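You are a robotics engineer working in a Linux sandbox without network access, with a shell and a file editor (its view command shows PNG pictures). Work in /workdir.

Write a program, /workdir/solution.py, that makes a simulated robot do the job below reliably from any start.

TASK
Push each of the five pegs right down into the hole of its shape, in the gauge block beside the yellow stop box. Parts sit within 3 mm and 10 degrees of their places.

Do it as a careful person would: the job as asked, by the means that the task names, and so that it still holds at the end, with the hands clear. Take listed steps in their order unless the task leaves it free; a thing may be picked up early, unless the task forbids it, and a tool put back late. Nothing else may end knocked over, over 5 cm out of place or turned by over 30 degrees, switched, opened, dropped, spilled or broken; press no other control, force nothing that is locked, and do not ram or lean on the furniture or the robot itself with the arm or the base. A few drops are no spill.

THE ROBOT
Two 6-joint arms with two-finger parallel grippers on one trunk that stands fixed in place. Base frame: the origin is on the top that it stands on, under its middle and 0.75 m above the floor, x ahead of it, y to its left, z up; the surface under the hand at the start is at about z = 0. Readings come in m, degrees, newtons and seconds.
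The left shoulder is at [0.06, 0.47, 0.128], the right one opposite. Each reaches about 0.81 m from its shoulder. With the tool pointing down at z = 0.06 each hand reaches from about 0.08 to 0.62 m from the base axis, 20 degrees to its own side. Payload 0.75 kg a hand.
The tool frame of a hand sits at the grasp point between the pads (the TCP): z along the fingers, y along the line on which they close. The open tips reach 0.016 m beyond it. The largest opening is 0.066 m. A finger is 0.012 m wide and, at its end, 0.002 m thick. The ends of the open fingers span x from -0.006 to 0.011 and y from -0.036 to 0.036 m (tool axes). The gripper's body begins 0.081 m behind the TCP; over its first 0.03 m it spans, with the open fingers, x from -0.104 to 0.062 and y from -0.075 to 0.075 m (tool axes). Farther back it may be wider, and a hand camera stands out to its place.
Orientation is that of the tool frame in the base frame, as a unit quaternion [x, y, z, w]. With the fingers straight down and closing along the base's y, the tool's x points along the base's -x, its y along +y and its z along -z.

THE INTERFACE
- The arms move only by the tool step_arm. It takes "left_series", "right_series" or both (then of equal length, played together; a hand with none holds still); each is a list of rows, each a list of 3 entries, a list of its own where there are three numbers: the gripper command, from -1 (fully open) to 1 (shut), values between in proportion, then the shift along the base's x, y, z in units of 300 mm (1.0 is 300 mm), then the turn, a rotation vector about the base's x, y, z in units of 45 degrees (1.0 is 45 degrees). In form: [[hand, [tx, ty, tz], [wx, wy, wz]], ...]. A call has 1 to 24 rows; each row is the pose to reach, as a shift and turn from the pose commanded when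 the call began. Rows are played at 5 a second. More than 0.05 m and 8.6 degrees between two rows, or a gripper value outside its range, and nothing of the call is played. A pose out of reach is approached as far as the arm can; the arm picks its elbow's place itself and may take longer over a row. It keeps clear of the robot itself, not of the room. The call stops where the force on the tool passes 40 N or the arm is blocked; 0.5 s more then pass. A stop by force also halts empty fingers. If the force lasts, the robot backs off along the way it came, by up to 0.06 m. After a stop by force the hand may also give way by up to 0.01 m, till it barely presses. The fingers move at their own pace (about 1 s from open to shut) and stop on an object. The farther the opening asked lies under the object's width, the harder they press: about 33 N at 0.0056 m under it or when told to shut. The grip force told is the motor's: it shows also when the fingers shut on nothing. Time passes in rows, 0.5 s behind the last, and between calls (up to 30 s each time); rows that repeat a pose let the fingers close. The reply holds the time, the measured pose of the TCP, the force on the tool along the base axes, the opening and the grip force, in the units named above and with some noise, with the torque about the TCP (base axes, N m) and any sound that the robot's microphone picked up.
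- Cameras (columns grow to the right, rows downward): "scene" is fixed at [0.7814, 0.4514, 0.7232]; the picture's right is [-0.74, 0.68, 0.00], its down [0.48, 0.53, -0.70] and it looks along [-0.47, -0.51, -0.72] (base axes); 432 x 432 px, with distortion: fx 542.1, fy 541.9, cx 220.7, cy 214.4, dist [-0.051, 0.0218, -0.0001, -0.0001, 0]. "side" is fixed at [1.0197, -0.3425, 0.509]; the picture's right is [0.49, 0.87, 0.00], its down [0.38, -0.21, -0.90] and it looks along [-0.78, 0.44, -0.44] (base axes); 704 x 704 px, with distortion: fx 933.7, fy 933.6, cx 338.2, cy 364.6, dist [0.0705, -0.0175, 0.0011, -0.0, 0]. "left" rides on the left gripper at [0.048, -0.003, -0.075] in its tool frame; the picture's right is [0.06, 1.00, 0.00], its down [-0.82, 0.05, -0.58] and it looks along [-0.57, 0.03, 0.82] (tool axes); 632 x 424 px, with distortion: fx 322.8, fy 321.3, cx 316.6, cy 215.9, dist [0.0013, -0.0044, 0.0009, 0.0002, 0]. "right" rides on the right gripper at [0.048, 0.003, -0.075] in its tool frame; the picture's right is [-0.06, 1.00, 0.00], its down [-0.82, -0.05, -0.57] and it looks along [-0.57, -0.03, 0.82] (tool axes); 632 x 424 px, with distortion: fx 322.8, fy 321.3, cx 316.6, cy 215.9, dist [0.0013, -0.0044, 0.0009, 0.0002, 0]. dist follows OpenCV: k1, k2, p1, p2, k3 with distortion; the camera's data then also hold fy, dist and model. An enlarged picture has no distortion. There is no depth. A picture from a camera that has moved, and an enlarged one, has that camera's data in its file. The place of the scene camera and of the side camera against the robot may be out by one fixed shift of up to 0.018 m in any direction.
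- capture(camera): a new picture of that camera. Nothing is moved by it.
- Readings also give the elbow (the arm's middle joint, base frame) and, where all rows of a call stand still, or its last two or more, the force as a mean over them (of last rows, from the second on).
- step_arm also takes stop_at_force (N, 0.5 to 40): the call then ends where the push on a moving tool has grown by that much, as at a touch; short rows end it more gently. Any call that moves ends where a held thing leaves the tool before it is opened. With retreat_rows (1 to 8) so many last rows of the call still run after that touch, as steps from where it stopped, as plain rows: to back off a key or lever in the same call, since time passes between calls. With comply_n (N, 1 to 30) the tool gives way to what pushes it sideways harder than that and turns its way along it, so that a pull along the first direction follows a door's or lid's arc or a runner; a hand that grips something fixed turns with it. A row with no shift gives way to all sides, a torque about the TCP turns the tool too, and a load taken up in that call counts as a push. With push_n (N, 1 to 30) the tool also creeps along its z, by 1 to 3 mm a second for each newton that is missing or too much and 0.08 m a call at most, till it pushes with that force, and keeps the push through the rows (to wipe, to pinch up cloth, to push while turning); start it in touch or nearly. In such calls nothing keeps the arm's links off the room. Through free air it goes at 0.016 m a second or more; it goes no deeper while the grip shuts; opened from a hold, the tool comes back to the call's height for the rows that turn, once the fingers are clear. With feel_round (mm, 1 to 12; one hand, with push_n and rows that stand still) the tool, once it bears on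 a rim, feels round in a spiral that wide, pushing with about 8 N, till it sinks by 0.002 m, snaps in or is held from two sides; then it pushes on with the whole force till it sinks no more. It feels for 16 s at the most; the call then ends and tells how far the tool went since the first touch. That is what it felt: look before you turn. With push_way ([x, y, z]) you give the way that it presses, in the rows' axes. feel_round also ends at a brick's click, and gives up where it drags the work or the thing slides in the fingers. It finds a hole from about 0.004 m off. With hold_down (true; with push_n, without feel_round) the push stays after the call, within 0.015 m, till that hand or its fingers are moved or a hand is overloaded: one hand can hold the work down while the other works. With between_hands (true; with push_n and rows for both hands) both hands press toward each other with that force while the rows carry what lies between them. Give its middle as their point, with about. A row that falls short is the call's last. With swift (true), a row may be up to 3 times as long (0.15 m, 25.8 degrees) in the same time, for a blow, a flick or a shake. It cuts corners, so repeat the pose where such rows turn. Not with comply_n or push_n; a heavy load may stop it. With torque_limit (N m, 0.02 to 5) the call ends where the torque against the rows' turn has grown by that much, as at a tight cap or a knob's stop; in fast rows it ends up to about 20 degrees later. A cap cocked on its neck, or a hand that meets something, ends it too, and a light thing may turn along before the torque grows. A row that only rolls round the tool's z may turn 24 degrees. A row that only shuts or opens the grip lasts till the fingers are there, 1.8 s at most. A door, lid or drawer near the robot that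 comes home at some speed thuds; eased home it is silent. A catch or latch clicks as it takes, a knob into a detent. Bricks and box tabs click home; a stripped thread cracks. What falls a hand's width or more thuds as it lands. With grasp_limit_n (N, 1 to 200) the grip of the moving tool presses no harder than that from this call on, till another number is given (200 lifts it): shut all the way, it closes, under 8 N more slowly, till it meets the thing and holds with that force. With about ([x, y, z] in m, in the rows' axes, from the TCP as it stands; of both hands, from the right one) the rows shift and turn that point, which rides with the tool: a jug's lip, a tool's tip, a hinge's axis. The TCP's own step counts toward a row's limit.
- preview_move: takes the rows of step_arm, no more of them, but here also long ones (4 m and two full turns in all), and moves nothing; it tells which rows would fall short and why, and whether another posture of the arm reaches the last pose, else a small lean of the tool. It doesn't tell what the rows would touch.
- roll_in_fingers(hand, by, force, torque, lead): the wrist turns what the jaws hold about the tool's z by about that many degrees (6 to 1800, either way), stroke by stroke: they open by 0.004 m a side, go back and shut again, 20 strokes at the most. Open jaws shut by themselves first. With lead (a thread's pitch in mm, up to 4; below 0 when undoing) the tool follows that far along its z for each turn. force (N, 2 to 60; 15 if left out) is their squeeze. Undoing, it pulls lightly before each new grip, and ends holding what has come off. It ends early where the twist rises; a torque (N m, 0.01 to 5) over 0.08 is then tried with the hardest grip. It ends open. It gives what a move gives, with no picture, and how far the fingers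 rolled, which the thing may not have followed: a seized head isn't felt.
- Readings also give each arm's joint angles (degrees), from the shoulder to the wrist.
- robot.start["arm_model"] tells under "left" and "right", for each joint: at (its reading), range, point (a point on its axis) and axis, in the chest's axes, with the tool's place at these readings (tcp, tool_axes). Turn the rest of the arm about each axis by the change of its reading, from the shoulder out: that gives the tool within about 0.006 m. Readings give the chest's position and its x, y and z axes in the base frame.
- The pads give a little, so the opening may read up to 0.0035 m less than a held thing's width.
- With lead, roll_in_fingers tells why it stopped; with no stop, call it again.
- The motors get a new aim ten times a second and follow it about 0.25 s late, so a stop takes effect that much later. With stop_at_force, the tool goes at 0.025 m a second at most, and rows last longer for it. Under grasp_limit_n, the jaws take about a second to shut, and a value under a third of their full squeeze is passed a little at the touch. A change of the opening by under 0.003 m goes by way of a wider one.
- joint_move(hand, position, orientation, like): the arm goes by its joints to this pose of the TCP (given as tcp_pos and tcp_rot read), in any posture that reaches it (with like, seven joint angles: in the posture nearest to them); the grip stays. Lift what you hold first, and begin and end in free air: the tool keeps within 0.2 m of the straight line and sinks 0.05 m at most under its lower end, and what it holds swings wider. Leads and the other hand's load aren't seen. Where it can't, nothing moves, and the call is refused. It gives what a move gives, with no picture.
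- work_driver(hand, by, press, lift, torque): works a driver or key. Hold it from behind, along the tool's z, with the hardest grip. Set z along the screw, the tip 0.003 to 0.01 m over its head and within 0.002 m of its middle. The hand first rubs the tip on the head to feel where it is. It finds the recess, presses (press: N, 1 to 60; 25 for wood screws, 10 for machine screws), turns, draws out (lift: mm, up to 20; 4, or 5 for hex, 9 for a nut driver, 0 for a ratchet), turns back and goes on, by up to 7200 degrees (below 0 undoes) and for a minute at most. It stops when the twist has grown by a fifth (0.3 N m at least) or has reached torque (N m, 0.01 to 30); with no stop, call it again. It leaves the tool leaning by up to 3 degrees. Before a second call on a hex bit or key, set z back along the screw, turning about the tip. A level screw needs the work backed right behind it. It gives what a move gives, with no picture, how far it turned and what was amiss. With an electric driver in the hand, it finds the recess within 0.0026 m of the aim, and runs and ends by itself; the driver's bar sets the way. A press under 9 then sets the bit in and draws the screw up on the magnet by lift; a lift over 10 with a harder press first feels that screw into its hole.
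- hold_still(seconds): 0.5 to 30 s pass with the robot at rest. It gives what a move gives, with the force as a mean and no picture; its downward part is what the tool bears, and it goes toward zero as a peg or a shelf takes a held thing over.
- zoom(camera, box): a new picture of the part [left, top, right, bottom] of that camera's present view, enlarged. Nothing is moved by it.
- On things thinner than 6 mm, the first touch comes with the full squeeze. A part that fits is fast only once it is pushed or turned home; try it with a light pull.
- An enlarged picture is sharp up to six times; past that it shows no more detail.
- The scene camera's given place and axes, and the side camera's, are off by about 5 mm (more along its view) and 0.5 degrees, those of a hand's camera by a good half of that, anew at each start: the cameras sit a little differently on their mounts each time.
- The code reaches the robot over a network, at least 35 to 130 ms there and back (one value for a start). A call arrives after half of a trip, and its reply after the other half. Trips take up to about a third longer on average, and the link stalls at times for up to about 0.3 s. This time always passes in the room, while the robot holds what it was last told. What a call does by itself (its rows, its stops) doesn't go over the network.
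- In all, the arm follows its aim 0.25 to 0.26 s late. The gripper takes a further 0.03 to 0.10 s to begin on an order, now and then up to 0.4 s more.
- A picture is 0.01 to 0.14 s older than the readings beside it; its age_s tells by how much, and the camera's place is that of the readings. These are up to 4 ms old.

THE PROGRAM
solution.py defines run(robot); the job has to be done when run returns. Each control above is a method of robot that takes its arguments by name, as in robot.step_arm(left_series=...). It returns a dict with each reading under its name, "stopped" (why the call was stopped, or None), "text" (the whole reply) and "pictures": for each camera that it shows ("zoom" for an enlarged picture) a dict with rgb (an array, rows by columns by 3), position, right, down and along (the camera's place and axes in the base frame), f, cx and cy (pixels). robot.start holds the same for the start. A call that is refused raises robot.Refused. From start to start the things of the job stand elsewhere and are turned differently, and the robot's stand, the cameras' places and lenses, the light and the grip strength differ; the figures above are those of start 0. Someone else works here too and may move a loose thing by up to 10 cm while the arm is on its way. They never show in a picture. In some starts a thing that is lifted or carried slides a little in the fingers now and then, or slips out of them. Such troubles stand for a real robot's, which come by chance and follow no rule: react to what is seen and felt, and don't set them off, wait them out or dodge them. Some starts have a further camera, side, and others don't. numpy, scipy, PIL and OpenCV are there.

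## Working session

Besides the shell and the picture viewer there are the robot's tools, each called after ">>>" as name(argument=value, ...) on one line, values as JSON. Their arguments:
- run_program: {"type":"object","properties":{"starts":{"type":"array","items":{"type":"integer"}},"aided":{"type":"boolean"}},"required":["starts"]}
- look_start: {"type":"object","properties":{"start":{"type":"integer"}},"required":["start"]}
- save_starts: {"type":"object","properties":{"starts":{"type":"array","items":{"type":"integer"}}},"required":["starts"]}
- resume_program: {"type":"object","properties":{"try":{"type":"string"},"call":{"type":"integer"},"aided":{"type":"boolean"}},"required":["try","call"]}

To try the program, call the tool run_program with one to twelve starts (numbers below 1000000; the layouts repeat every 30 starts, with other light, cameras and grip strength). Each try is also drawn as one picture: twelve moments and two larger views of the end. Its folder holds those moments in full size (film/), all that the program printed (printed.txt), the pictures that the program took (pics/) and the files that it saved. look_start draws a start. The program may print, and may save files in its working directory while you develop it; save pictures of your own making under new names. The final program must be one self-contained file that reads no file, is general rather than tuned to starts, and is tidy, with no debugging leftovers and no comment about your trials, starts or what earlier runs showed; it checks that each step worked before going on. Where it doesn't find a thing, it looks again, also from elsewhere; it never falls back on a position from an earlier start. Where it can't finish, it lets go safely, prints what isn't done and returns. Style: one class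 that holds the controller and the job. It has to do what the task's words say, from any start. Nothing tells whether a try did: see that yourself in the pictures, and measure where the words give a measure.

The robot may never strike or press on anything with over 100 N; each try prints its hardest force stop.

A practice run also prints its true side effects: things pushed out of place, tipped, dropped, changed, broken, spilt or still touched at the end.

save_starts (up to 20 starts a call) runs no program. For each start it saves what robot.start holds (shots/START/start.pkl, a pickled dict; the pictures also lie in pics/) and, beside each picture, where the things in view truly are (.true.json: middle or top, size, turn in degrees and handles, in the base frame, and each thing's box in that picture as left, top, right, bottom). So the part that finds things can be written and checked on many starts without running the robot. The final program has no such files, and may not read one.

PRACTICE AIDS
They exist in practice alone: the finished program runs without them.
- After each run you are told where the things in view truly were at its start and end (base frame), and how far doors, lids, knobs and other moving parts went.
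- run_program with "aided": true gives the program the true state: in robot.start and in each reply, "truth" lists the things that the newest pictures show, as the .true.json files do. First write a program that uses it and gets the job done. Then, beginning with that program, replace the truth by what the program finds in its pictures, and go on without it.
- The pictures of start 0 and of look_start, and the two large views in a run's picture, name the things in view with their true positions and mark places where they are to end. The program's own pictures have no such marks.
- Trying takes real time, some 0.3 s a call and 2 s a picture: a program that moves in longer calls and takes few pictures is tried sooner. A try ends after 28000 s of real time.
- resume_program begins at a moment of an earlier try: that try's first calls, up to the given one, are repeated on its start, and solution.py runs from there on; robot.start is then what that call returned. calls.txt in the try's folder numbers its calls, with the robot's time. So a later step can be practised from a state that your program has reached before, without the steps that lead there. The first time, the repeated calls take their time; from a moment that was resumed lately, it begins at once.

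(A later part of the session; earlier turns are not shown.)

```bash
cd /workdir && cat src/job1.py; cat src/hook.py
```

```text
# ---------------------------------------------------------------- the controller and the job

MOST_STEPS, MOST_FAILURES, HAND_OVER_COST = 70, 9, 20


def best_of(moves):
    return min(filter(None, moves), key=lambda move: move.cost, default=None)


class PegJob:
    """Finds the block and the pegs, and seats the pegs one by one. A step that fails raises RuntimeError."""

    def __init__(self, robot):
        self.robot = robot
        self.pictures = robot.start["pictures"]
        self.fixed = [Record(name=name, fixed=True, frame=camera_frame(self.pictures[name]), calibrated=False)
                      for name in ("scene", "side") if name in self.pictures]
        self.arms = [self.new_arm(name) for name in HANDS]
        self.read(robot.start)
        self.block = Record(shape=BLOCK, colour=None, frame=None)
        self.rack = Record(shape=RACK, colour=None, frame=None)
        self.plate = Record(shape=PLATE, frame=None)
        self.overview = None
        self.pegs = [Record(name=name, kind=kind, shape=kind.shape, colour=kind.colour, grasps=side_grasps(kind),
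                            frame=None, home=None, depth=0, doubted=False, moves=0, failures=0, tried=[])
                     for name, kind in KINDS.items()]

    # ------------------------------------------------------------ readings and the true pose

    def new_arm(self, name):
        start = self.robot.start
        model = start["arm_model"][name]
        shoulder = np.add(start["chest position"], model["point"][1])
        tool = self.tool_reading(start, name)
        q = inverse(shoulder, tool)
        signs = np.sign((np.array(model["axis"])[MOVING_JOINTS] * forward(shoulder, q)[3]).sum(1))
        rest = inverse(shoulder, pose(shoulder * [1, 1, 0] + [0.22, 0.06 * shoulder[1], 0.25], tool_rot(0, 0)))
        return Record(name=name, shoulder=shoulder, signs=signs, rest=rest, opening=FULL_OPENING,
                      aim=q - JOINT_LAG.mean(0), synced=False, lag=JOINT_LAG.copy(), way=np.ones(6, int),
                      peg=None, held=None, hold_width=0, hold_flaw=0,
                      fixed=False, calibrated=False, lens=inv(tool) @ camera_frame(self.pictures[name]),
                      marks=np.zeros((0, 12)), offsets=np.zeros(12), bumps=np.zeros((0, 6)))

    @staticmethod
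    def tool_reading(reply, name):
        return pose(reply[name + "_tcp_pos"], Rotation.from_quat(reply[name + "_tcp_rot"]).as_matrix())

    def read(self, reply):
        """Take each arm's posture from its joint angles, sharpened by the finer TCP reading."""
        weights = 1 / slack(0.05, 0.06)[:, None] ** 2
        for arm in self.arms:
            q = np.array(reply[arm.name + "_joint angles"])[MOVING_JOINTS] * DEG * arm.signs + JOINT_ZERO
            rates = jacobian(arm.shoulder, q)
            miss = gap(self.tool_reading(reply, arm.name), forward(arm.shoulder, q)[0])
            arm.q = q + np.linalg.solve(rates.T @ (weights * rates) + np.eye(6) / (0.03 * DEG) ** 2,
                                        (weights * rates).T @ miss)
            arm.width = reply[arm.name + "_width"]

    @staticmethod
    def pose_error(arm, q):
        return error_basis(arm.shoulder, q) @ arm.offsets + nearness(q, arm.marks[:, :6]) @ arm.bumps

    def tool(self, arm, q=None):
        """Where the tool truly is in a posture, by default the present one."""
        q = arm.q if q is None else q
        return nudged(forward(arm.shoulder, q)[0], self.pose_error(arm, q))

    def posture(self, arm, tool):
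        q = inverse(arm.shoulder, tool)
        for _ in range(3):
            q = inverse(arm.shoulder, nudged(tool, -self.pose_error(arm, q)))
        return q

    def correct(self, arm, camera):
        """Learn from the seen pose of the hand's camera how the tool lies against the readings."""
        error = gap(camera @ inv(arm.lens), forward(arm.shoulder, arm.q)[0])
        others = arm.marks[norm(arm.marks[:, :6] - arm.q) > 12 * DEG][-15:]
        arm.marks = np.vstack([others, np.r_[arm.q, error]])
        postures, local = arm.marks[:, :6], slack(3, 0.8) ** 2
        basis = error_basis(arm.shoulder, postures).reshape(-1, 12)
        noise = np.r_[np.tile(slack(1.5, 0.6) ** 2, len(others)), np.zeros(6)]
        covariance = basis @ basis.T + np.kron(nearness(postures, postures), np.diag(local)) + np.diag(noise)
        weights = np.linalg.solve(covariance, arm.marks[:, 6:].ravel())
        arm.offsets, arm.bumps = basis.T @ weights, weights.reshape(-1, 6) * local

    # ------------------------------------------------------------ motion

    def jump(self, arm, q):
        """Go to a posture through free air; the commanded pose is known again afterwards."""
        tool = forward(arm.shoulder, q)[0]
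        like = np.zeros(7)
        like[MOVING_JOINTS] = (q - JOINT_ZERO) * arm.signs / DEG
        self.read(self.robot.joint_move(hand=arm.name, position=tool[:3, 3].tolist(), like=like.tolist(),
                                        orientation=Rotation.from_matrix(tool[:3, :3]).as_quat().tolist()))
        arm.aim, arm.synced = q, True

    def send(self, arm, aims, **options):
        """Lead the motors' aim along straight lines in joint space, in rows of an allowed length."""
        path = [arm.aim]
        for aim in aims:
            tools = forward(arm.shoulder, np.linspace(path[-1], aim, 9))[0]
            steps = 8 * gap(tools[1:], tools[:-1])
            count = int(max(norm(steps[:, :3]).max() / (40 * MM), norm(steps[:, 3:]).max() / (7.5 * DEG))) + 1
            path += list(np.linspace(path[-1], aim, count + 1)[1:])
        grip = float(np.clip(1 - 2 * arm.opening / FULL_OPENING, -1, 1))
        for first in range(1, len(path), 22):
            part = np.array(path[first:first + 22])
            steps = gap(forward(arm.shoulder, part)[0], forward(arm.shoulder, arm.aim)[0])
            rows = [[grip, (step[:3] / 0.3).tolist(), (step[3:] / (45 * DEG)).tolist()] for step in steps]
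            reply = self.robot.step_arm(**{arm.name + "_series": rows}, **options)
            self.read(reply)
            arm.aim = part[-1]
            if reply["stopped"]:
                self.lose_aim(arm)
                raise RuntimeError(f"the {arm.name} arm was stopped: {reply['stopped']}")

    @staticmethod
    def lose_aim(arm):
        arm.aim, arm.synced = arm.q - arm.lag.mean(0), False

    def move(self, arm, postures, push=0, free=True):
        """Pass through postures, aiming past each joint's friction, and end with a push downward (N)."""
        aims, last, joints = [], arm.q, np.arange(6)
        for q in postures:
            arm.way = np.where(np.abs(q - last) > 0.02 * DEG, q > last, arm.way)
            lag = arm.lag[arm.way, joints]
            if not aims or np.abs(last - lag - aims[-1]).max() > 0.3 * DEG:
                aims.append(last - lag)
            aims.append(q - lag)
            last = q
        if push:
            aims += list(aims[-1] - np.outer((0.33, 0.67, 1), push * jacobian(arm.shoulder, last)[2] / JOINT_STIFFNESS))
        self.send(arm, aims + aims[-1:])
        if not free or push:
            return
        if np.abs(arm.q - last).max() > 4 * DEG:
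            self.lose_aim(arm)
        else:
            arm.lag[arm.way, joints] += 0.5 * np.clip(arm.q - last, -DEG, DEG)
            arm.lag = np.clip(arm.lag, JOINT_LAG - 1.5 * DEG, JOINT_LAG + 1.5 * DEG)

    def glide(self, arm, goal, step=15 * MM, **options):
        """Move the tool along a straight line."""
        start = self.tool(arm)
        way = gap(goal, start)
        shares = np.linspace(0, 1, int(max(norm(way[:3]) / step, norm(way[3:]) / (5 * DEG))) + 2)[1:]
        postures = self.posture(arm, nudged(start, np.outer(shares, way)))
        if np.abs(np.diff(postures, axis=0, prepend=[arm.q])).max() > 45 * DEG:
            raise RuntimeError(f"the {arm.name} arm cannot follow that line")
        self.move(arm, postures, **options)

    def settle(self, arm, goal, tolerance=1 * MM):
        """Glide to a pose and trim until the tool is there; height and turn count for less than place."""
        for _ in range(5):
            self.glide(arm, goal)
            miss = norm(gap(goal, self.tool(arm)) / slack(1, 1.6, rise=1.5)) * MM
            if miss < tolerance:
                break
        if miss > tolerance + 5 * MM:
            raise RuntimeError(f"the {arm.name} hand does not get to its place")

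    def rise(self, arm, height, **options):
        self.glide(arm, shifted(self.tool(arm), UP * height), **options)

    def raised(self, arm, q, level):
        """The posture swung up about the shoulder until the tool is at a level."""
        postures = q - np.outer(np.arange(50) * DEG, np.eye(6)[1])
        return postures[np.argmax(np.r_[self.tool(arm, postures)[:-1, 2, 3] >= level, True])]

    def travel(self, arm, goal):
        """Go up, across and down to a posture, high enough to pass over everything."""
        obstacles = self.obstacles(arm.peg) + self.arm_bodies(self.other(arm))
        routes = []
        for level in (0.13, 0.17, 0.21, 0.26, 0.32):
            up, over = self.raised(arm, arm.q, level), self.raised(arm, goal, level)
            room = min(clearance(self.arm_points(arm, q), obstacles) for q in np.linspace(up, over, 20))
            routes.append((room, up, over))
            if room > 35 * MM:
                break
        room, up, over = max(routes, key=lambda route: route[0])
        if room < 5 * MM:
            raise RuntimeError(f"the {arm.name} arm has no clear way")
        if not arm.synced:
            self.move(arm, [up], free=False)
            with suppress(self.robot.Refused):
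                self.jump(arm, np.clip(arm.q - arm.lag[0], JOINT_LOW, JOINT_HIGH))
        self.move(arm, [up, over, goal])

    def park(self, arm):
        if norm(arm.q - arm.rest) > 5 * DEG:
            self.travel(arm, arm.rest)

    def park_both(self):
        for arm in sorted(self.arms, key=lambda arm: -self.tool(arm)[2, 3]):
            self.park(arm)

    def grip(self, arm, opening, squeeze=FULL_SQUEEZE):
        arm.opening = min(opening, FULL_OPENING)
        self.send(arm, [arm.aim] * 3, grasp_limit_n=squeeze)

    def other(self, arm):
        return self.arms[arm is self.arms[0]]

    # ------------------------------------------------------------ what is in the way

    def fixtures(self):
        bodies = [self.block, self.rack, Record(shape=POLE, frame=np.eye(4))]
        bodies += [Record(shape=shape, frame=self.plate.frame) for shape in (PLATE, STOP_BOX, *PLATE_FITTINGS)]
        return [body for body in bodies if body.frame is not None]

    def other_pegs(self, peg=None):
        return [other for other in self.pegs if other is not peg and other.frame is not None]

    def obstacles(self, peg=None):
        return self.fixtures() + self.other_pegs(peg)

    def low_blockers(self, peg):
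        """What can hide a part of a peg: the block, the rack and the other pegs."""
        return [body for body in (self.block, self.rack) if body.frame is not None] + self.other_pegs(peg)

    def ground(self, point):
        """The height of what lies under a point."""
        under = [body for body in (self.rack, self.plate, self.block) if body.frame is not None
                 and hidden(point + UP, [point * [1, 1, 0]], [body], 0)[0]]
        return max([carry(body.frame, body.shape.corners)[:, 2].max() for body in under], default=0)

    def arm_points(self, arm, q):
        tool, (_, elbow, wrist, _) = self.tool(arm, q), forward(arm.shoulder, q)
        forearm = np.linspace(elbow, wrist, 10)[:, None] + 35 * MM * np.vstack([np.eye(3), -np.eye(3)])
        load = [carry(tool @ arm.held, arm.peg.shape.corners)] if arm.peg else []
        return np.vstack([hand_points(tool, arm.width), forearm.reshape(-1, 3), *load])

    def arm_bodies(self, arm):
        _, elbow, wrist, _ = forward(arm.shoulder, arm.q)
        links = [hull((np.array(ends)[:, None] + 45 * MM * np.vstack([np.eye(3), -np.eye(3)])).reshape(-1, 3))
                 for ends in ((arm.shoulder, elbow), (elbow, wrist))]
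        return hand_bodies(self.tool(arm), arm.width) + [Record(shape=link, frame=np.eye(4)) for link in links]



# ---- development only
import pickle, time, traceback
np.set_printoptions(precision=1, suppress=True, linewidth=220)
def fmt(g): return np.r_[g[:3]/MM, g[3:]/DEG]
def say(*a): print(*a, file=open('dev.txt', 'a'))
LOG = Record(n=0, clock=0, pics=0, last=None, fits=[], moves=[])
_match, _locate, _fit = match, locate, fit
def dump(view, body, blockers, tag):
    LOG.fits.append(dict(n=view.n, tag=tag, view=view.frame, f=view.f, centre=view.centre, frame=body.frame, name=name_of(body),
                         blockers=[(b.frame, b.shape.faces) for b in blockers]))
def name_of(body):
    for n, k in KINDS.items():
        if body.shape is k.shape: return n
    return {id(BLOCK): 'block', id(RACK): 'rack', id(HANDLE_MARKS): 'handles'}.get(id(body.shape), 'fingers')
def locate(view, body, guesses, reach, freedom, blockers=(), *a, **k):
    t = time.process_time(); f = _locate(view, body, guesses, reach, freedom, blockers, *a, **k)
    if f.frame is not None:
        ref = body.frame if body.frame is not None else np.eye(4)
        say('    loc', view.n, name_of(body)[:5], 'e%.2f c%.2f n%d' % (f.edges, f.contrast, f.count), fmt(gap(f.frame, ref)), '%.1fs' % (time.process_time()-t))
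        dump(view, Record(shape=body.shape, frame=f.frame), blockers, 'loc')
    return f
def fit(sights, free, *a, **k):
    _fit(sights, free, *a, **k)
    if len(sights) > 1:
        say('    joint', ' | '.join('%d %s e%.2f n%d' % (v.n, name_of(b)[:3], m.edges, m.count) for v, b, bl in sights for m in [match(v, b, bl)]))
        for s in sights: dump(*s, 'joint')
class Spy:
    def __init__(s, robot): s.r = robot; s.start = robot.start; s.Refused = robot.Refused
    def __getattr__(s, n):
        def call(**k):
            LOG.n += 1; r = getattr(s.r, n)(**k)
            if 'clock' in r:
                LOG.clock = r['clock']; LOG.last = r
                odd = [l for l in r['text'].splitlines() if not l.startswith(('clock', 'left_', 'right_', 'chest', 'stops so far', 'left joints', 'right joints'))]
                if odd or r['stopped']: say('  !!', LOG.n, n, r['stopped'], odd)
            return r
        return call
class DevJob(PegJob):
    def snap(s, *a, **k):
        v = super().snap(*a, **k); v.n = LOG.n; return v
    def move(s, arm, postures, **k):
        q0 = arm.q; super().move(arm, postures, **k)
        LOG.moves.append((arm.name, q0, arm.q, arm.aim, arm.way.copy(), postures[-1], bool(arm.peg), k, arm.synced, LOG.last[arm.name + '_force']))
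        say('   mv', LOG.n, arm.name[0], 'miss', fmt(gap(forward(arm.shoulder, arm.q)[0], forward(arm.shoulder, postures[-1])[0])), 'q', (arm.q/DEG).round(), 'w%.1f' % (arm.width/MM), k or '')
    def sight_hole(s, arm, hole, watcher):
        super().sight_hole(arm, hole, watcher)
        say('  TIP', fmt(gap(arm.peg.frame, hole)), 'held', fmt(gap(arm.held, LOG.held)))
    def plan(s, peg, *a, **k):
        t = time.process_time(); m = super().plan(peg, *a, **k)
        if m is None: say(' PLAN', peg.name, 'none'); return m
        say(' PLAN', peg.name, m.arm.name, 'direct' if m.to_hole else 'staged', 'cost %.1f tilt %.0f w %.0f' % (m.cost, np.degrees(np.arctan2(-m.grasp[2, 0], -m.grasp[2, 2])), m.width/MM), (m.goal[:3, 3]/MM).round(), '%.1fs' % (time.process_time()-t))
        LOG.held = inv(m.grasp); return m
    def take(s, peg, m, *a):
        if m: say(' TAKE', LOG.n, peg.name, m.arm.name, 'cost %.1f w %.0f' % (m.cost, m.width/MM), 'lean %.0f' % np.degrees(np.arccos(m.start[2, 2])), 'tool z', (m.start @ m.grasp)[:3, 2].round(2).tolist(), (middle_of(m.start)/MM).round())
        try: super().take(peg, m, *a)
        finally:
            if m: say(' GRIP', LOG.n, 'w %.1f' % (m.arm.width/MM))
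    def find_peg(s, peg):
        super().find_peg(peg); say(' FOUND', LOG.n, peg.name, None if peg.frame is None else ((peg.frame[:3, 3]/MM).round(), round(np.degrees(np.arccos(min(1, peg.frame[2, 2]))))))
    def sight_seat(s, arm, peg):
        ok = super().sight_seat(arm, peg); say(' SEAT', LOG.n, peg.name, arm.name, ok, '%.1f' % (peg.depth/MM)); return ok
def traced(name):
    def f(s, *a, **k):
        say(' >', name, LOG.n, LOG.clock, *[getattr(x, 'name', '') for x in a if isinstance(x, Record)])
        try: return getattr(PegJob, name)(s, *a, **k)
        except RuntimeError as e:
            if not getattr(e, 'told', 0): say(' TROUBLE', LOG.n, e); e.told = 1
            raise
    setattr(DevJob, name, f)
for _n in ('calibrate', 'survey', 'fetch', 'insert', 'stand', 'let_go', 'push_home', 'coax', 'deliver', 'retreat', 'inspect', 'drag', 'hand_over', 'put_down'):
    if hasattr(PegJob, _n): traced(_n)
MODE = ''
class DropJob(DevJob):
    """drops every peg once on its way to the hole"""
    def insert(s, arm, hole):
        peg = arm.peg
        if not hasattr(s, 'rng'): s.rng = np.random.default_rng(int(abs(s.robot.start['left_tcp_pos'][0]) * 1e4))
        if not getattr(peg, 'dropped', 0) and not is_lying(peg.home):
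            peg.dropped = 1
            a, b = arm.q, s.posture(arm, shifted(hole, UP * 45 * MM) @ inv(arm.held))
            q = s.raised(arm, a + (b - a) * s.rng.uniform(0.05, 0.9), 0.13)
            q[4] += s.rng.uniform(-15, 15) * DEG
            s.travel(arm, q)
            say(' DROP', LOG.n, peg.name, (s.tool(arm)[:3, 3]/MM).round())
            s.grip(arm, FULL_OPENING); s.grip(arm, 0); s.check_load(arm)
        return super().insert(arm, hole)
class LyingJob(DevJob):
    def next_peg(s):
        for p in s.pegs[1:]: p.failures = 99
        return super().next_peg()
def run(robot):
    job = {'': DevJob, 'drop': DropJob, 'lying': LyingJob}[MODE](Spy(robot))
    try: job.run()
    except Exception: print(traceback.format_exc()[-700:]); say(traceback.format_exc())
    print('depths', [round(float(p.depth/MM), 1) for p in job.pegs], 'calls', LOG.n, 'clock', LOG.clock)
    pickle.dump(LOG.moves, open('moves.pkl', 'wb'))
    pickle.dump(LOG.fits, open('fits.pkl', 'wb'))
```

```bash
cd /workdir && cat src/job2.py
```

```text
    # ------------------------------------------------------------ looking

    def snap(self, camera, points):
        """An enlarged picture of these points from a fixed camera or from an arm's."""
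        frame = camera.frame if camera.fixed else self.tool(camera) @ camera.lens
        whole = self.pictures[camera.name]
        size = np.array(whole["rgb"].shape[1::-1])
        lens = Record(frame=frame, f=whole["f"], centre=np.array([whole["cx"], whole["cy"]]))
        pixels = project(lens, points).clip(0, size)
        extent = size * np.clip((np.ptp(pixels, axis=0) / size).max(), 1 / 6, 1)
        low = ((pixels.min(0) + pixels.max(0) - extent) / 2).clip(0, size - extent)
        reply = self.robot.zoom(camera=camera.name, box=[int(edge) for edge in (*low, *(low + extent))])
        return make_view(reply["pictures"]["zoom"], frame)

    def fingers(self, camera):
        """What of a hand stands in its own camera's view."""
        return [] if camera.fixed else hand_bodies(self.tool(camera), camera.width)[:2]

    def register(self, view, blockers, reach=25 * MM):
        """The move that puts a view where it must be to see the block so; None if the block is not made out."""
        found = locate(view, self.block, spun(self.block.frame, (-5, -2.5, 0, 2.5, 5)), reach, slack(10, 3),
                       blockers + self.other_pegs())
        return self.block.frame @ inv(found.frame) if found.edges > 0.55 and found.count > 40 else None

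    def aim_camera(self, arm, subject, peg=None, along=None):
        """Take a hand to where its camera sees the subject (points) well; for a peg, best along a direction."""
        options = np.array(list(product((0.2, 0.25, 0.3, 0.36), np.arange(-180, 180, 15) * DEG, (25, 35, 45, 55))))
        distance, heading, elevation = options.T
        rots = tool_rot(heading, (55 - elevation) * DEG)
        eyes = subject.mean(0) - distance[:, None] * (rots @ arm.lens[:3, 2])
        postures = self.posture(arm, pose(eyes - rots @ arm.lens[:3, 3], rots))
        costs = strain(postures) + 12 * distance + ((elevation - (35 if peg else 50)) / 15) ** 2
        blockers = worker = self.arm_bodies(self.other(arm))
        if peg:
            costs += 3 * np.sin(heading - heading_of(along)) ** 2
            blockers = worker + self.obstacles(peg)
        for k in np.flatnonzero(costs < 20):
            costs[k] += 15 * hidden(eyes[k], subject, blockers, 1.5 * MM).mean()
        for k in np.argsort(costs)[:np.sum(costs < 20)]:
            if clearance(self.arm_points(arm, postures[k]), worker + self.obstacles()) > 45 * MM:
                self.travel(arm, postures[k])
                return True
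        return False

    def watcher(self, arm, hole):
        """The camera that gives a second view of a hole: the other hand's, else the least hindered fixed one."""
        subject = around(hole[:3, 3] + UP * 12 * MM, 15 * MM, 10 * MM)
        tool = hole @ inv(arm.held)
        if self.aim_camera(self.other(arm), subject, arm.peg, along=tool[:3, 1]):
            return self.other(arm)
        blockers = hand_bodies(tool, arm.width) + self.other_pegs(arm.peg)
        return min(self.fixed, key=lambda camera: hidden(camera.frame[:3, 3], subject, blockers, 2 * MM).mean())

    def calibrate(self, camera):
        """Bring a camera into line with the block; a hand's camera is first placed by its fingertips."""
        if camera.fixed:
            view = self.snap(camera, carry(self.block.frame, BLOCK.corners * 1.35))
        else:
            self.aim_camera(camera, carry(self.block.frame, BLOCK.corners))
            view = self.snap(camera, around(self.tool(camera)[:3, 3], 0.3, 0.3))
            view.frame, tips = camera.lens, finger_marks(camera.width)
            found = locate(view, tips, [tips.frame], 10 * MM, slack(4, 0.3))
            if found.edges > 0.6:
                camera.lens = inv(found.frame) @ camera.lens
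            view.frame = self.tool(camera) @ camera.lens
        shift = self.register(view, self.fingers(camera), 60 * MM)
        if shift is not None and camera.fixed:
            middle = self.block.frame[:3, 3]
            view.frame = shifted(view.frame, middle - carry(inv(shift), middle))
            fit([(view, self.block, self.other_pegs())], [(view, slack(12, 0.4))])
            camera.frame = view.frame
        elif shift is not None:
            self.correct(camera, shift @ view.frame)
        camera.calibrated = shift is not None

    def lookouts(self):
        """The cameras to search with: the fixed ones, then each hand's from several places."""
        yield from self.fixed
        for (x, y), arm in product(((0.3, -0.05), (0.5, 0.1), (0.3, 0.15), (0.35, -0.2)), self.arms):
            point = np.array([x, y, 0.03])
            rot = tool_rot(heading_of(point - arm.shoulder), 5 * DEG)
            q = self.posture(arm, pose(point - 0.36 * rot @ arm.lens[:3, 2] - rot @ arm.lens[:3, 3], rot))
            if within_limits(q):
                self.park(self.other(arm))
                self.travel(arm, q)
                yield arm

    def find_block(self):
        """Find the block, unless it is seen to stand where it stood."""
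        places = [pose([x, y, BLOCK_TOP]) for x, y in product((0.42, 0.53, 0.64), (-0.01, 0.1, 0.21))]
        guesses = np.vstack([spun(place, np.arange(0, 360, 6)) for place in places])
        flat = slack(20, 5, rise=15, tipping=1)
        for camera in self.lookouts():
            if self.block.frame is not None:
                corners = carry(self.block.frame, BLOCK.corners * 1.25)
                shift = self.register(self.snap(camera, corners), self.fingers(camera))
                if shift is not None and norm(carry(shift, corners).mean(0) - corners.mean(0)) < 10 * MM:
                    return
            view = self.snap(camera, around([0.53, 0.1, BLOCK_TOP], 0.25, 0.01))
            rough = locate(view, self.block, guesses, 60 * MM, flat, self.fingers(camera), 2.5 * MM, keep=6)
            if rough.score == 0:
                continue
            view = self.snap(camera, carry(rough.frame, BLOCK.corners * 1.25))
            found = locate(view, self.block, spun(rough.frame, (-2, 0, 2, 178, 180, 182)), 12 * MM, flat,
                           self.fingers(camera))
            if found.edges > 0.55 and found.contrast > 0.1:
                self.block.frame = pose([*found.frame[:2, 3], BLOCK_TOP], turn(2, yaw_of(found.frame)))
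                return
        raise RuntimeError("the gauge block was not found")

    def find_fixtures(self):
        """Find the plate by its handles, and the rack."""
        flat = slack(20, 5, rise=2, tipping=0.3)
        handles = Record(shape=HANDLE_MARKS, colour=HANDLE_COLOUR, frame=None)
        for camera in self.lookouts():
            view, blockers = self.snap(camera, around([0.3, 0.05, 0.03], 0.33, 0.03)), self.fingers(camera)
            if camera is self.fixed[0]:
                self.overview = view
            if self.plate.frame is None:
                found = locate(view, handles, spun(pose([0.36, 0.11, 0]), np.arange(-15, 16, 1.5)), 90 * MM, flat,
                               blockers, 2.5 * MM)
                self.plate.frame = found.frame if found.contrast > 0.3 else None
            found = locate(view, self.rack, spun(pose([0.27, -0.05, 0]), np.arange(0, 180, 3)), 130 * MM, flat,
                           blockers, 2.5 * MM)
            if found.contrast > 0.4:
                self.rack.frame = found.frame
            if self.plate.frame is not None and (self.rack.frame is not None or not camera.fixed):
                return
        raise RuntimeError("the plate was not found")

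    def spots(self, camera, peg):
        """Where to look for a peg: where it last was, then the patches of its colour, area by area."""
        if peg.frame is not None:
            yield middle_of(peg.frame)
        for middle in ((0.27, -0.06), (0.52, 0.1), (0.27, 0.2), (0.52, -0.2)):
            view = self.snap(camera, around([*middle, 0.03], 0.22, 0.02))
            grid = np.stack(np.meshgrid(*(np.arange(-0.22, 0.22, 2 * MM) + m for m in middle), [0.03]), -1)[:, :, 0]
            pixels = project(view, grid)
            shade = sample(tint(view.image, peg.colour), pixels) * in_picture(view, pixels)
            patch = cv2.GaussianBlur(shade, (0, 0), 3.5) - 1.5 * cv2.GaussianBlur(shade, (0, 0), 12)
            for _ in range(3):
                row, column = np.unravel_index(patch.argmax(), patch.shape)
                if patch[row, column] > 0.1:
                    yield cast(view, pixels[row, column], self.ground(grid[row, column]) + 20 * MM)
                cv2.circle(patch, (int(column), int(row)), 18, 0, -1)

    def grounded(self, peg, frame):
        """A lying peg's pose, moved up or down onto the ground if it is nearly there."""
        lowest = min(carry(frame, peg.shape.corners), key=lambda corner: corner[2])
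        sunk = self.ground(middle_of(frame) if abs(frame[2, 2]) < 0.1 else lowest) - lowest[2]
        return shifted(frame, UP * sunk * (abs(sunk) < 11 * MM))

    def peg_at(self, camera, peg, spot):
        """The best match for a peg that stands, lies or leans near a spot."""
        view = self.snap(camera, around(spot, 45 * MM, 35 * MM))
        ground, lowest = (np.r_[spot[:2], min(map(self.ground, around(spot, reach, 0)))] for reach in (0, 20 * MM))
        foot = ground - UP * POCKET_DEPTH * np.isclose(ground[2], RACK_TOP, atol=3 * MM)
        finds = []
        for guesses, freedom in (
                (spun(pose(foot), np.arange(0, 360 / peg.kind.symmetry, 7.5)), slack(10, 6, 1.5, 0.7)),
                (lying_poses(peg.kind, ground, np.arange(0, 360, 10)), slack(10, 6, 3, 5)),
                (lying_poses(peg.kind, lowest, np.arange(0, 360, 15), (0, 20, 40, 60)), slack(10, 6, 3, 8))):
            finds.append(locate(view, peg, guesses, 20 * MM, freedom, self.low_blockers(peg) + self.fingers(camera),
                                keep=6))
            found = max(finds, key=lambda find: find.score)
            if found.edges > 0.75 and found.contrast > 0.4 or found.contrast < 0.2 and len(finds) > 1:
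                break
        if found is not finds[0]:
            found.frame = self.grounded(peg, found.frame)
        return found

    def find_peg(self, peg):
        """Find a loose peg. Its frame is None if it is nowhere to be seen."""
        peg.depth = 0
        for camera in self.lookouts():
            for spot in self.spots(camera, peg):
                found = self.peg_at(camera, peg, spot)
                if found.edges > 0.6 and found.contrast > 0.3:
                    peg.doubted &= peg.frame is not None and norm(found.frame[:3, 3] - peg.frame[:3, 3]) < 4 * MM
                    peg.frame = found.frame
                    return
        peg.frame = None

    def inspect(self, peg):
        """Look along a lying peg from close by, where its end face shows how it is rolled."""
        middle, axis, blockers = middle_of(peg.frame), peg.frame[:3, 2], self.low_blockers(peg)
        rolled = spun(shifted(peg.frame, -middle), np.arange(0, 360 / peg.kind.symmetry, 15))
        swings = Rotation.from_rotvec(np.outer((-15, 0, 15), unit(np.cross(axis, UP)) * DEG)).as_matrix()
        guesses = np.vstack([pose(middle, swing) @ rolled for swing in swings])
        area = around(middle, 55 * MM, 30 * MM)
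        distant = self.snap(self.fixed[0], area)
        for arm in sorted(self.arms, key=lambda arm: norm(middle - arm.shoulder)):
            if self.aim_camera(arm, around(middle + UP * 6 * MM, 15 * MM, 3 * MM), peg, along=axis):
                close = locate(self.snap(arm, area), peg, guesses, 30 * MM, slack(10, 6, 9, 8),
                               blockers + self.fingers(arm), keep=12)
                if close.edges > 0.72 and close.contrast > 0.4:
                    frame = self.grounded(peg, close.frame)
                    placed = locate(distant, peg, [frame], 15 * MM, slack(5, 1, rise=0.5), blockers)
                    peg.frame = placed.frame if placed.edges > 0.6 else frame
                    return
                self.park(arm)

    def sight_peg(self, arm, peg, reach):
        """Correct the hand's pose by the peg in front of it."""
        view = self.snap(arm, carry(peg.frame, around(UP * PEG_LENGTH / 2, reach + 18 * MM, reach + 28 * MM)))
        blockers = self.fingers(arm) + (self.low_blockers(peg) if reach < 15 * MM else self.other_pegs(peg))
        if self.other(arm).peg:
            blockers += self.fingers(self.other(arm))
        guesses = pose(peg.frame[:3, 3], turn(2, np.arange(-8, 9, 4) * DEG) @ peg.frame[:3, :3])
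        found = locate(view, peg, guesses, reach, slack(8, 3), blockers, keep=4)
        if found.edges < 0.5 or found.contrast < 0.25:
            raise RuntimeError(f"the {peg.name} peg is not where it was")
        if norm(gap(found.frame, peg.frame)[:3]) > 12 * MM and not peg.doubted:
            peg.doubted = True
            raise RuntimeError(f"the {peg.name} peg may have been moved")
        self.correct(arm, peg.frame @ inv(found.frame) @ view.frame)

    def sight_load(self, arm, view=None):
        """Measure how the peg sits between the fingers, looking near its last seat first."""
        self.check_load(arm)
        peg, tool, finds = arm.peg, self.tool(arm), []
        peg.frame = tool @ arm.held
        view = view or self.snap(arm, carry(peg.frame, around(UP * PEG_LENGTH / 2, 30 * MM, 38 * MM)))
        for reach, swings in ((2 * MM, (0,)), (14 * MM, (-4, 0, 4)), (14 * MM, np.arange(-50, 51, 5))):
            finds.append(locate(view, peg, spun(tool, swings, axis=1) @ arm.held, reach, slack(4, 4),
                                self.fingers(arm) + [self.block], keep=4))
            found = max(finds, key=lambda find: find.score)
            if found.edges > 0.78 and found.contrast > 0.4:
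                break
        if found.edges < 0.5 or found.contrast < 0.25:
            raise RuntimeError(f"the {peg.name} peg is not seen in the hand")
        peg.frame, arm.held = found.frame, inv(tool) @ found.frame

    def sight_hole(self, arm, hole, watcher):
        """Measure the held peg against the block, with the hand's own camera and the watching one."""
        peg = arm.peg
        area = np.vstack([around(hole[:3, 3], 55 * MM, 5 * MM), carry(self.tool(arm) @ arm.held, peg.shape.corners)])
        own, far = self.snap(arm, area), self.snap(watcher, area)
        self.sight_load(arm, own)
        hands = self.fingers(watcher) + hand_bodies(self.tool(arm), arm.width)
        own_shift, far_shift = self.register(own, self.fingers(arm)), self.register(far, hands)
        guesses = [] if own_shift is None else [(own_shift @ own.frame, own_shift @ peg.frame)]
        if far_shift is not None:
            far.frame = far_shift @ far.frame
            found = locate(far, peg, [peg.frame], 20 * MM, slack(6, 3), hands + self.low_blockers(peg))
            if found.edges > 0.5 and found.contrast > 0.25:
                guesses += [(camera, found.frame) for camera, _ in guesses]
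                guesses.append((found.frame @ inv(peg.frame) @ own.frame, found.frame))
        if not guesses:
            raise RuntimeError(f"the hole for the {peg.name} peg is not seen")
        far_frame, results = far.frame, []
        for own.frame, peg.frame in guesses:
            hand, far.frame = hand_bodies(own.frame @ inv(arm.lens), arm.width), far_frame
            views = [(own, hand[:2])] + [(far, hand + self.fingers(watcher))] * (far_shift is not None)
            sights = [(view, self.block, hands + self.other_pegs()) for view, hands in views]
            sights += [(view, peg, hands + self.low_blockers(peg)) for view, hands in views]
            fit(sights, [(own, slack(5, 2)), (peg, slack(5, 2)), (far, slack(10, 2))])
            results.append((sum(match(*sight).edges for sight in sights), own.frame, peg.frame, far.frame))
        _, own.frame, peg.frame, far.frame = max(results, key=lambda result: result[0])
        self.correct(arm, own.frame)
        if far_shift is not None and not watcher.fixed:
            self.correct(watcher, far.frame)
        arm.held, peg.depth = inv(self.tool(arm)) @ peg.frame, max(0, BLOCK_TOP - peg.frame[2, 3])

    def sight_seat(self, camera, peg):
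        """Measure how deep a released peg stands in its hole; False if it is not seen there."""
        hole = self.block.frame @ peg.kind.hole
        peg.frame = shifted(hole, -UP * peg.depth)
        view = self.snap(camera, around(hole[:3, 3] + UP * 20 * MM, 60 * MM, 35 * MM))
        fingers = self.fingers(camera)
        shift = self.register(view, fingers)
        if shift is None:
            return False
        view.frame = shift @ view.frame
        fingers = [Record(shape=finger.shape, frame=shift @ finger.frame) for finger in fingers]
        guesses = [shifted(hole, -UP * depth) for depth in np.linspace(0, HOLE_DEPTH, 9)]
        found = locate(view, peg, guesses, 2 * MM, slack(0.4, 1, rise=5), fingers + self.low_blockers(peg))
        if found.edges < 0.55 or found.contrast < 0.25:
            return False
        peg.frame, peg.depth = found.frame, max(0, BLOCK_TOP - found.frame[2, 3])
        return True

    def check_seat(self, peg):
        """Look at a hole with one camera after another until its peg is seen right down; False if it is not there."""
        subject, seen = around((self.block.frame @ peg.kind.hole)[:3, 3] + UP * 20 * MM, 15 * MM, 18 * MM), False
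        for camera in self.fixed + self.arms:
            if camera.fixed or self.aim_camera(camera, subject):
                seen |= self.sight_seat(camera, peg)
            if not camera.fixed:
                self.park(camera)
            if seen and peg.depth > SEATED:
                break
        return seen
```

```bash
cd /workdir && cat src/job3.py
```

```text
    # ------------------------------------------------------------ planning

    def holes(self, peg):
        """The peg's poses at the mouth of its hole, one for each way it fits."""
        return spun(self.block.frame @ peg.kind.hole, np.arange(peg.kind.symmetry) * 360 / peg.kind.symmetry)

    @staticmethod
    def grasp_options(peg, frame, table, most_lift=6 * MM):
        """The table's grasps and their costs for a peg so placed; on a lying peg they are lifted off the ground."""
        grasps, tools = Record(**vars(table), costs=((table.tilts - 15 * DEG) / (25 * DEG)) ** 2), frame @ table.frames
        if is_lying(frame):
            floor = carry(frame, peg.shape.corners)[:, 2].min()
            lows = [finger_points(tool, opened(width))[:, 2].min() for tool, width in zip(tools, grasps.widths)]
            lifts = np.maximum(0, floor + 1 * MM - np.array(lows))
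            grasps.frames = inv(frame) @ shifted(tools, np.outer(lifts, UP))
            grasps.costs = ((np.arcsin(np.abs(tools[:, 2, 1])) / (8 * DEG)) ** 2
                            + (np.arccos(-tools[:, 2, 2]) / (30 * DEG)) ** 2 + 200 * (lifts > most_lift))
        for failed in peg.tried:
            grasps.costs = grasps.costs + 4 * (norm(gap(tools, failed)[:, 3:]) < 25 * DEG)
        return grasps

    def best_move(self, peg, start, goals, onward, grasps, arms, limit=40):
        """The cheapest arm, grasp and goal for a peg at start (None if it is held); onward is each goal's own cost."""
        best, tables, taking, obstacles = None, [], {}, self.obstacles(peg)

        def crowding_at(frame, g, narrower=0):
            opening = opened(grasps.widths[g]) - narrower
            return 0 if frame is None else crowding(obstacles, frame @ grasps.frames[g], opening, is_lying(frame))

        for arm in arms:
            takes = grasps.costs.copy()
            if start is not None:
                takes += np.max([strain(self.posture(arm, shifted(start @ grasps.frames, UP * z)))
                                 for z in (0, 20 * MM)], axis=0)
            usable = np.flatnonzero(takes < limit)
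            tables.append(np.full((len(goals), len(takes)), np.inf))
            if len(usable):
                puts = np.max([strain(self.posture(arm, shifted(goals[:, None] @ grasps.frames[usable], UP * z)))
                               for z in (-5 * MM, 25 * MM)], axis=0)
                tables[-1][:, usable] = takes[usable] + puts + onward[:, None]
        tables = np.array(tables)
        for index in np.argsort(tables, axis=None)[:3000]:
            side, goal, g = np.unravel_index(index, tables.shape)
            cost = tables[side, goal, g]
            if cost >= limit:
                break
            if g not in taking:
                taking[g] = crowding_at(start, g)
            if cost + taking[g] < limit:
                cost += taking[g] + crowding_at(goals[goal], g, 8 * MM)
                if cost < limit:
                    limit = cost
                    best = Record(cost=cost, arm=arms[side], start=start, goal=goals[goal], grasp=grasps.frames[g],
                                  width=grasps.widths[g], flaw=grasps.flaws[g], to_hole=False)
        return best

    def free_places(self, peg, count):
        """Level places with much room around them and nothing lying on them, where a peg can be stood."""
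        obstacles = [body for body in self.obstacles(peg) if body.shape is not PLATE and body.shape is not POLE]
        corners = np.vstack([carry(body.frame, skin(body.shape, 30 * MM)) for body in obstacles])
        view, places = self.overview, []
        patch = np.vstack([ring(radius * MM, np.arange(0, 360, 12)) for radius in range(5, 35, 5)])
        for x, y in product(np.arange(0.2, 0.56, 0.03), np.arange(-0.22, 0.12, 0.03)):
            levels = {round(self.ground(np.r_[[x, y] + offset, 0]), 3) for offset in ring(30 * MM, (0, 90, 180, 270))}
            if len(levels) == 1 and levels <= {0, PLATE_TOP}:
                colours = sample(view.image, project(view, at_height(patch + [x, y], *levels))[None])[0]
                litter = np.mean(norm(colours - np.median(colours, 0)) > 0.15)
                room = min(norm(corners[:, :2] - [x, y]).min(), 0.12)
                places.append((room - 0.1 * norm([x - 0.4, y]) - 0.5 * litter, x, y, *levels))
        chosen = []
        for _, *place in sorted(places, reverse=True):
            if all(norm(np.subtract(place, other)) > 0.08 for other in chosen):
                chosen.append(place)
        return np.vstack([spun(pose(place), np.arange(0, 360, 20)) for place in chosen[:count]])

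    def plan(self, peg, choices, arms, to_hole=True):
        """A move to the hole, or else to a free place from which a better grasp is to be had; None if there is neither.

        choices: pairs of the peg's pose (None if it is held) and the grasps open there.
        """
        seats = shifted(self.holes(peg), -UP * 12 * MM)

        def cheapest(choices, arms, goals, onward, flaw_limit, limit):
            moves = [self.best_move(peg, start, goals, onward, Record(**{
                **vars(grasps), "costs": grasps.costs + grasps.flaws.clip(max=flaw_limit)}), arms, limit)
                     for start, grasps in choices]
            return best_of(moves)

        def to_seat(choices, arms):
            return cheapest(choices, arms, seats, np.zeros(len(seats)), np.inf, 50)

        direct = to_seat(choices, arms) if to_hole else None
        if direct:
            direct.to_hole = True
            if direct.cost < 8 + 8 * peg.moves:
                return direct
        stands = self.free_places(peg, 5)
        upright = self.grasp_options(peg, stands[0], peg.grasps)
        onward = [to_seat([(stand, upright)], self.arms) for stand in stands]
        onward = np.array([move.cost + 2 if move else 60 for move in onward])
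        return cheapest(choices, arms, stands, onward, 3, direct.cost if direct else 120) or direct

    def plan_pickup(self, peg):
        """How to take a loose peg: by its sides or, if it lies and that is better, by its ends."""
        starts = [peg.frame, peg.frame @ END_FOR_END] if is_lying(peg.frame) else [peg.frame]
        moves = [self.plan(peg, [(start, self.grasp_options(peg, start, peg.grasps)) for start in starts], self.arms)]
        if is_lying(peg.frame):
            moves.append(self.best_move(peg, peg.frame, peg.frame[None], np.array([HAND_OVER_COST]),
                                        self.grasp_options(peg, peg.frame, end_grasps()), self.arms, 120))
        return best_of(moves)

    def plan_drag(self, peg):
        """How to slide a lying peg by its sides to a pose in which its ends are free."""
        obstacles, middle = self.obstacles(peg), middle_of(peg.frame)
        ends = self.grasp_options(peg, peg.frame, end_grasps())
        from_above = ends.frames[np.argsort(ends.costs)[:2]]
        shifts = np.vstack([[0, 0], *(ring(radius, np.arange(8) * 45) for radius in (6, 12, 25, 45))])
        slides, costs = [], []
        for shift, angle in product(at_height(shifts * MM, 0), np.arange(-90, 91, 15) * DEG):
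            way = [pose(middle + share * shift, turn(2, share * angle)) @ pose(-middle) for share in (0.3, 0.65, 1)]
            rooms = [clearance(carry(slide @ peg.frame, peg.shape.corners) + UP * 5 * MM, obstacles) for slide in way]
            freed = min(crowding(obstacles, tool, FULL_OPENING, True) for tool in way[-1] @ peg.frame @ from_above)
            slides.append(way[-1])
            costs.append(norm(shift) / (15 * MM) + abs(angle) + (4 - np.array(rooms) / MM).clip(0).sum() + 3 * freed)
        pinches = Record(**{**vars(peg.grasps), "widths": peg.grasps.widths - 6 * MM})
        return best_of(self.best_move(peg, start, np.array(slides) @ start, np.array(costs),
                                      self.grasp_options(peg, start, pinches, 12 * MM), self.arms, 120)
                       for start in (peg.frame, peg.frame @ END_FOR_END))

    def plan_carry(self, arm, to_hole=True):
        grasp = Record(frames=inv(arm.held)[None], widths=[arm.hold_width], costs=np.zeros(1),
                       flaws=np.array([arm.hold_flaw]))
        return self.plan(arm.peg, [(None, grasp)], [arm], to_hole)

    # ------------------------------------------------------------ handling

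    def take(self, peg, move, squeeze=FULL_SQUEEZE):
        """Close in on a peg under the hand's camera and grip it."""
        if move is None:
            raise RuntimeError(f"no hand can take the {peg.name} peg")
        arm, peg.frame, goal = move.arm, move.start, move.start @ move.grasp
        peg.tried.append(goal)
        if not self.other(arm).peg:
            self.park(self.other(arm))
        self.travel(arm, self.posture(arm, shifted(backed(goal, 55 * MM), UP * 15 * MM)))
        self.sight_peg(arm, peg, 30 * MM)
        arm.opening = opened(move.width)
        self.settle(arm, backed(goal, 32 * MM), 2 * MM)
        self.sight_peg(arm, peg, 8 * MM)
        self.settle(arm, backed(goal, 28 * MM), 1.5 * MM)
        self.settle(arm, goal, 1.5 * MM)
        self.sight_peg(arm, peg, 6 * MM)
        self.settle(arm, goal, 1.2 * MM)
        self.grip(arm, 0, squeeze)
        if not max(5 * MM, move.width - 9 * MM) < arm.width < move.width + 9 * MM:
            self.grip(arm, opened(move.width))
            raise RuntimeError(f"the fingers missed the {peg.name} peg")
        arm.peg, arm.held, arm.hold_width, arm.hold_flaw = peg, inv(self.tool(arm)) @ peg.frame, arm.width, move.flaw

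    def fetch(self, peg):
        """Grip a peg, and lift it unless it stands in its hole."""
        if is_lying(peg.frame):
            self.inspect(peg)
        move = self.plan_pickup(peg)
        cost = move.cost if move else np.inf
        if is_lying(peg.frame) and cost > 45 and (slide := self.plan_drag(peg)) and slide.cost + 25 < cost:
            return self.drag(peg, slide)
        self.take(peg, move)
        peg.home = peg.frame
        if peg.depth < ENTERED:
            peg.depth = 0
            self.rise(move.arm, 60 * MM)
        self.sight_load(move.arm)
        peg.tried.clear()

    def drag(self, peg, move):
        """Pinch a lying peg that cannot be lifted where it is, and slide it along the ground."""
        self.take(peg, move, LIGHT_SQUEEZE)
        self.glide(move.arm, move.goal @ move.grasp, step=5 * MM, free=False)
        self.let_go(move.arm)

    def hand_over(self, giver):
        """Hold a peg that is gripped by its ends upright between the arms, and take it with the other hand."""
        peg, taker = giver.peg, self.other(giver)
        self.park(taker)
        self.travel(giver, self.posture(giver, meeting_pose(np.sign(giver.shoulder[1]))))
        if (self.tool(giver) @ giver.held)[2, 2] < 0:
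            giver.held = giver.held @ END_FOR_END
        self.sight_load(giver)
        grasps, hand = self.grasp_options(peg, peg.frame, peg.grasps), hand_bodies(self.tool(giver), giver.width)
        grasps.costs = grasps.costs + [crowding(hand, tool, width)
                                       for tool, width in zip(peg.frame @ grasps.frames, grasps.widths)]
        peg.doubted = True
        self.take(peg, self.plan(peg, [(peg.frame, grasps)], [taker]))
        giver.peg = None
        peg.tried.clear()
        self.grip(giver, FULL_OPENING)
        self.glide(giver, backed(self.tool(giver), 60 * MM), free=False)
        self.park(giver)

    def check_load(self, arm):
        peg = arm.peg
        if peg and arm.width < min(arm.hold_width - 5 * MM, 8 * MM):
            peg.frame, arm.peg = self.tool(arm) @ arm.held, None
            raise RuntimeError(f"the {peg.name} peg slipped out of the fingers")

    def let_go(self, arm):
        """Ease the push, open a little and draw the hand back along the fingers."""
        self.move(arm, [arm.q], push=1)
        arm.peg.frame, arm.peg = self.tool(arm) @ arm.held, None
        self.grip(arm, arm.width + 10 * MM)
        self.glide(arm, shifted(backed(self.tool(arm), 45 * MM), UP * 10 * MM), free=False)
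        self.grip(arm, FULL_OPENING)

    def stand(self, arm, place):
        """Set the held peg upright at a free place."""
        self.park(self.other(arm))
        self.travel(arm, self.posture(arm, shifted(place, UP * 40 * MM) @ inv(arm.held)))
        self.sight_load(arm)
        self.settle(arm, shifted(place, UP * 12 * MM) @ inv(arm.held), 1.5 * MM)
        self.glide(arm, shifted(place, -UP * 8 * MM) @ inv(arm.held), step=4 * MM, free=False)
        arm.peg.moves += 1
        self.let_go(arm)

    def coax(self, arm, goal, radius):
        """Circle and twist the held peg about a pose, so that the walls of the hole lead it."""
        steps = np.zeros((10, 6))
        steps[:9, :2] = ring(radius, np.arange(9) * 45)
        steps[:9, 5] = 1.5 * DEG * radius / MM * np.sin(np.arange(9) * np.pi / 2)
        self.move(arm, self.posture(arm, nudged(goal, steps) @ inv(arm.held)), free=False)

    def insert(self, arm, hole):
        """Line the held peg up over its hole and put it in."""
        peg, inside = arm.peg, shifted(hole, -UP * 7 * MM)

        def over(height):
            return shifted(hole, UP * height) @ inv(arm.held)

        self.travel(arm, self.posture(arm, over(45 * MM)))
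        self.check_load(arm)
        watcher = self.watcher(arm, hole)
        self.sight_hole(arm, hole, watcher)
        self.settle(arm, over(14 * MM), 2 * MM)
        self.sight_hole(arm, hole, watcher)
        for _ in range(3):
            self.settle(arm, over(4 * MM), 1 * MM)
            self.sight_hole(arm, hole, watcher)
            if norm(gap(peg.frame, shifted(hole, UP * 4 * MM)) / slack(1, 1.6, rise=3)) > 0.9:
                self.settle(arm, over(3 * MM), 0.8 * MM)
            self.glide(arm, inside @ inv(arm.held), step=2.5 * MM, free=False)
            for radius in (1 * MM, 1.8 * MM, None):
                self.sight_hole(arm, hole, watcher)
                if peg.depth > ENTERED:
                    return self.push_home(arm, hole, watcher)
                if radius:
                    self.coax(arm, inside, radius)
        raise RuntimeError(f"the {peg.name} peg does not enter its hole")

    def push_home(self, arm, hole, watcher):
        """Push a peg that has entered right down, harder each time if need be, and let it go."""
        peg, seat = arm.peg, shifted(hole, -UP * HOLE_DEPTH)
        for force in (6, 12, 18):
            self.glide(arm, shifted(seat, -UP * 2 * MM) @ inv(arm.held), step=3 * MM, push=force)
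            self.sight_hole(arm, hole, watcher)
            if peg.depth > SEATED + 0.5 * MM:
                return self.let_go(arm)
            self.coax(arm, shifted(hole, -UP * (peg.depth + 5 * MM)), 1 * MM)
        raise RuntimeError(f"the {peg.name} peg does not go right down")

    def deliver(self, arm):
        """Take the held peg to its hole, or to a place or a hand where it can be gripped anew."""
        peg = arm.peg
        if peg.depth > ENTERED:
            hole = min(self.holes(peg), key=lambda hole: norm(gap(hole, peg.frame)[3:]))
            return self.push_home(arm, hole, self.watcher(arm, hole))
        if arm.hold_width > PEG_LENGTH - 10 * MM:
            return self.hand_over(arm)
        self.sight_load(arm)
        move = self.plan_carry(arm)
        if move is None:
            raise RuntimeError(f"the {peg.name} peg cannot be brought to its hole")
        if move.to_hole:
            self.insert(arm, shifted(move.goal, UP * 12 * MM))
        else:
            self.stand(arm, move.goal)

    def retreat(self, arm):
        """Draw a hand back into free air, with the peg that it may hold."""
        if arm.peg:
            self.grip(arm, 0)
            with suppress(RuntimeError):
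                self.check_load(arm)
        tool = self.tool(arm)
        if arm.peg:
            arm.hold_flaw += 5
            arm.peg.depth = 0
            self.rise(arm, max(10 * MM, BLOCK_TOP + 45 * MM - (tool @ arm.held)[2, 3]), free=False)
        elif tool[2, 3] < 0.12 or norm(tool[:3, 3] - self.tool(self.other(arm))[:3, 3]) < 60 * MM:
            self.glide(arm, shifted(backed(tool, 40 * MM), UP * 15 * MM), free=False)
        if not arm.peg:
            arm.opening = FULL_OPENING

    # ------------------------------------------------------------ the job

    def survey(self):
        """With both hands out of the way, see where everything is."""
        self.park_both()
        self.find_block()
        for camera in self.fixed:
            if not camera.calibrated:
                self.calibrate(camera)
        self.find_fixtures()
        for arm in self.arms:
            if not arm.calibrated:
                self.calibrate(arm)
                self.park(arm)
        for peg in self.pegs:
            hole = (self.block.frame @ peg.kind.hole)[:3, 3]
            near_hole = peg.depth > 0 or peg.frame is not None and norm(peg.frame[:3, 3] - hole) < 40 * MM
            if not (near_hole and self.check_seat(peg)) and peg.failures < MOST_FAILURES:
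                self.find_peg(peg)
                peg.failures += 3 * (peg.frame is None)
        self.park_both()

    def next_peg(self):
        """Of the pegs still worth trying, the one for the farthest hole; those that gave trouble come later."""
        pending = [peg for peg in self.pegs if peg.depth < SEATED and peg.failures < MOST_FAILURES]
        return min(pending, default=None, key=lambda peg: (
            peg.failures // 3, -norm((self.block.frame @ peg.kind.hole)[:3, 3] - self.arms[0].shoulder)))

    def holder(self):
        return next((arm for arm in self.arms if arm.peg), None)

    def attempt(self, step, *arguments):
        """Run a step; if it fails, tell why and get both hands free."""
        try:
            step(*arguments)
            return True
        except (RuntimeError, self.robot.Refused) as trouble:
            print(f"Trouble: {trouble}")
        for arm in sorted(self.arms, key=lambda arm: arm.peg is not None):
            with suppress(RuntimeError, self.robot.Refused):
                self.retreat(arm)
        return False

    def put_down(self, arm):
        move = self.plan_carry(arm, to_hole=False)
        self.stand(arm, move.goal if move else arm.peg.home)

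    def run(self):
        for arm in self.arms:
            self.attempt(self.jump, arm, arm.rest)
        failed_surveys = 0
        for _ in range(MOST_STEPS):
            arm = self.holder()
            if arm:
                peg = arm.peg
                peg.failures += not self.attempt(self.deliver if peg.failures < MOST_FAILURES else self.put_down, arm)
            elif not self.attempt(self.survey):
                failed_surveys += 1
            elif peg := self.next_peg():
                peg.failures += peg.frame is None or not self.attempt(self.fetch, peg)
            else:
                break
            if failed_surveys > 3:
                break
        if self.holder():
            self.attempt(self.put_down, self.holder())
        if not self.attempt(self.park_both):
            self.attempt(self.park_both)
        undone = [peg.name for peg in self.pegs if peg.depth < SEATED]
        print(f"Not pushed right down: the {', '.join(undone)} peg(s)." if undone else "All five pegs are right down.")


def run(robot):
    PegJob(robot).run()
```

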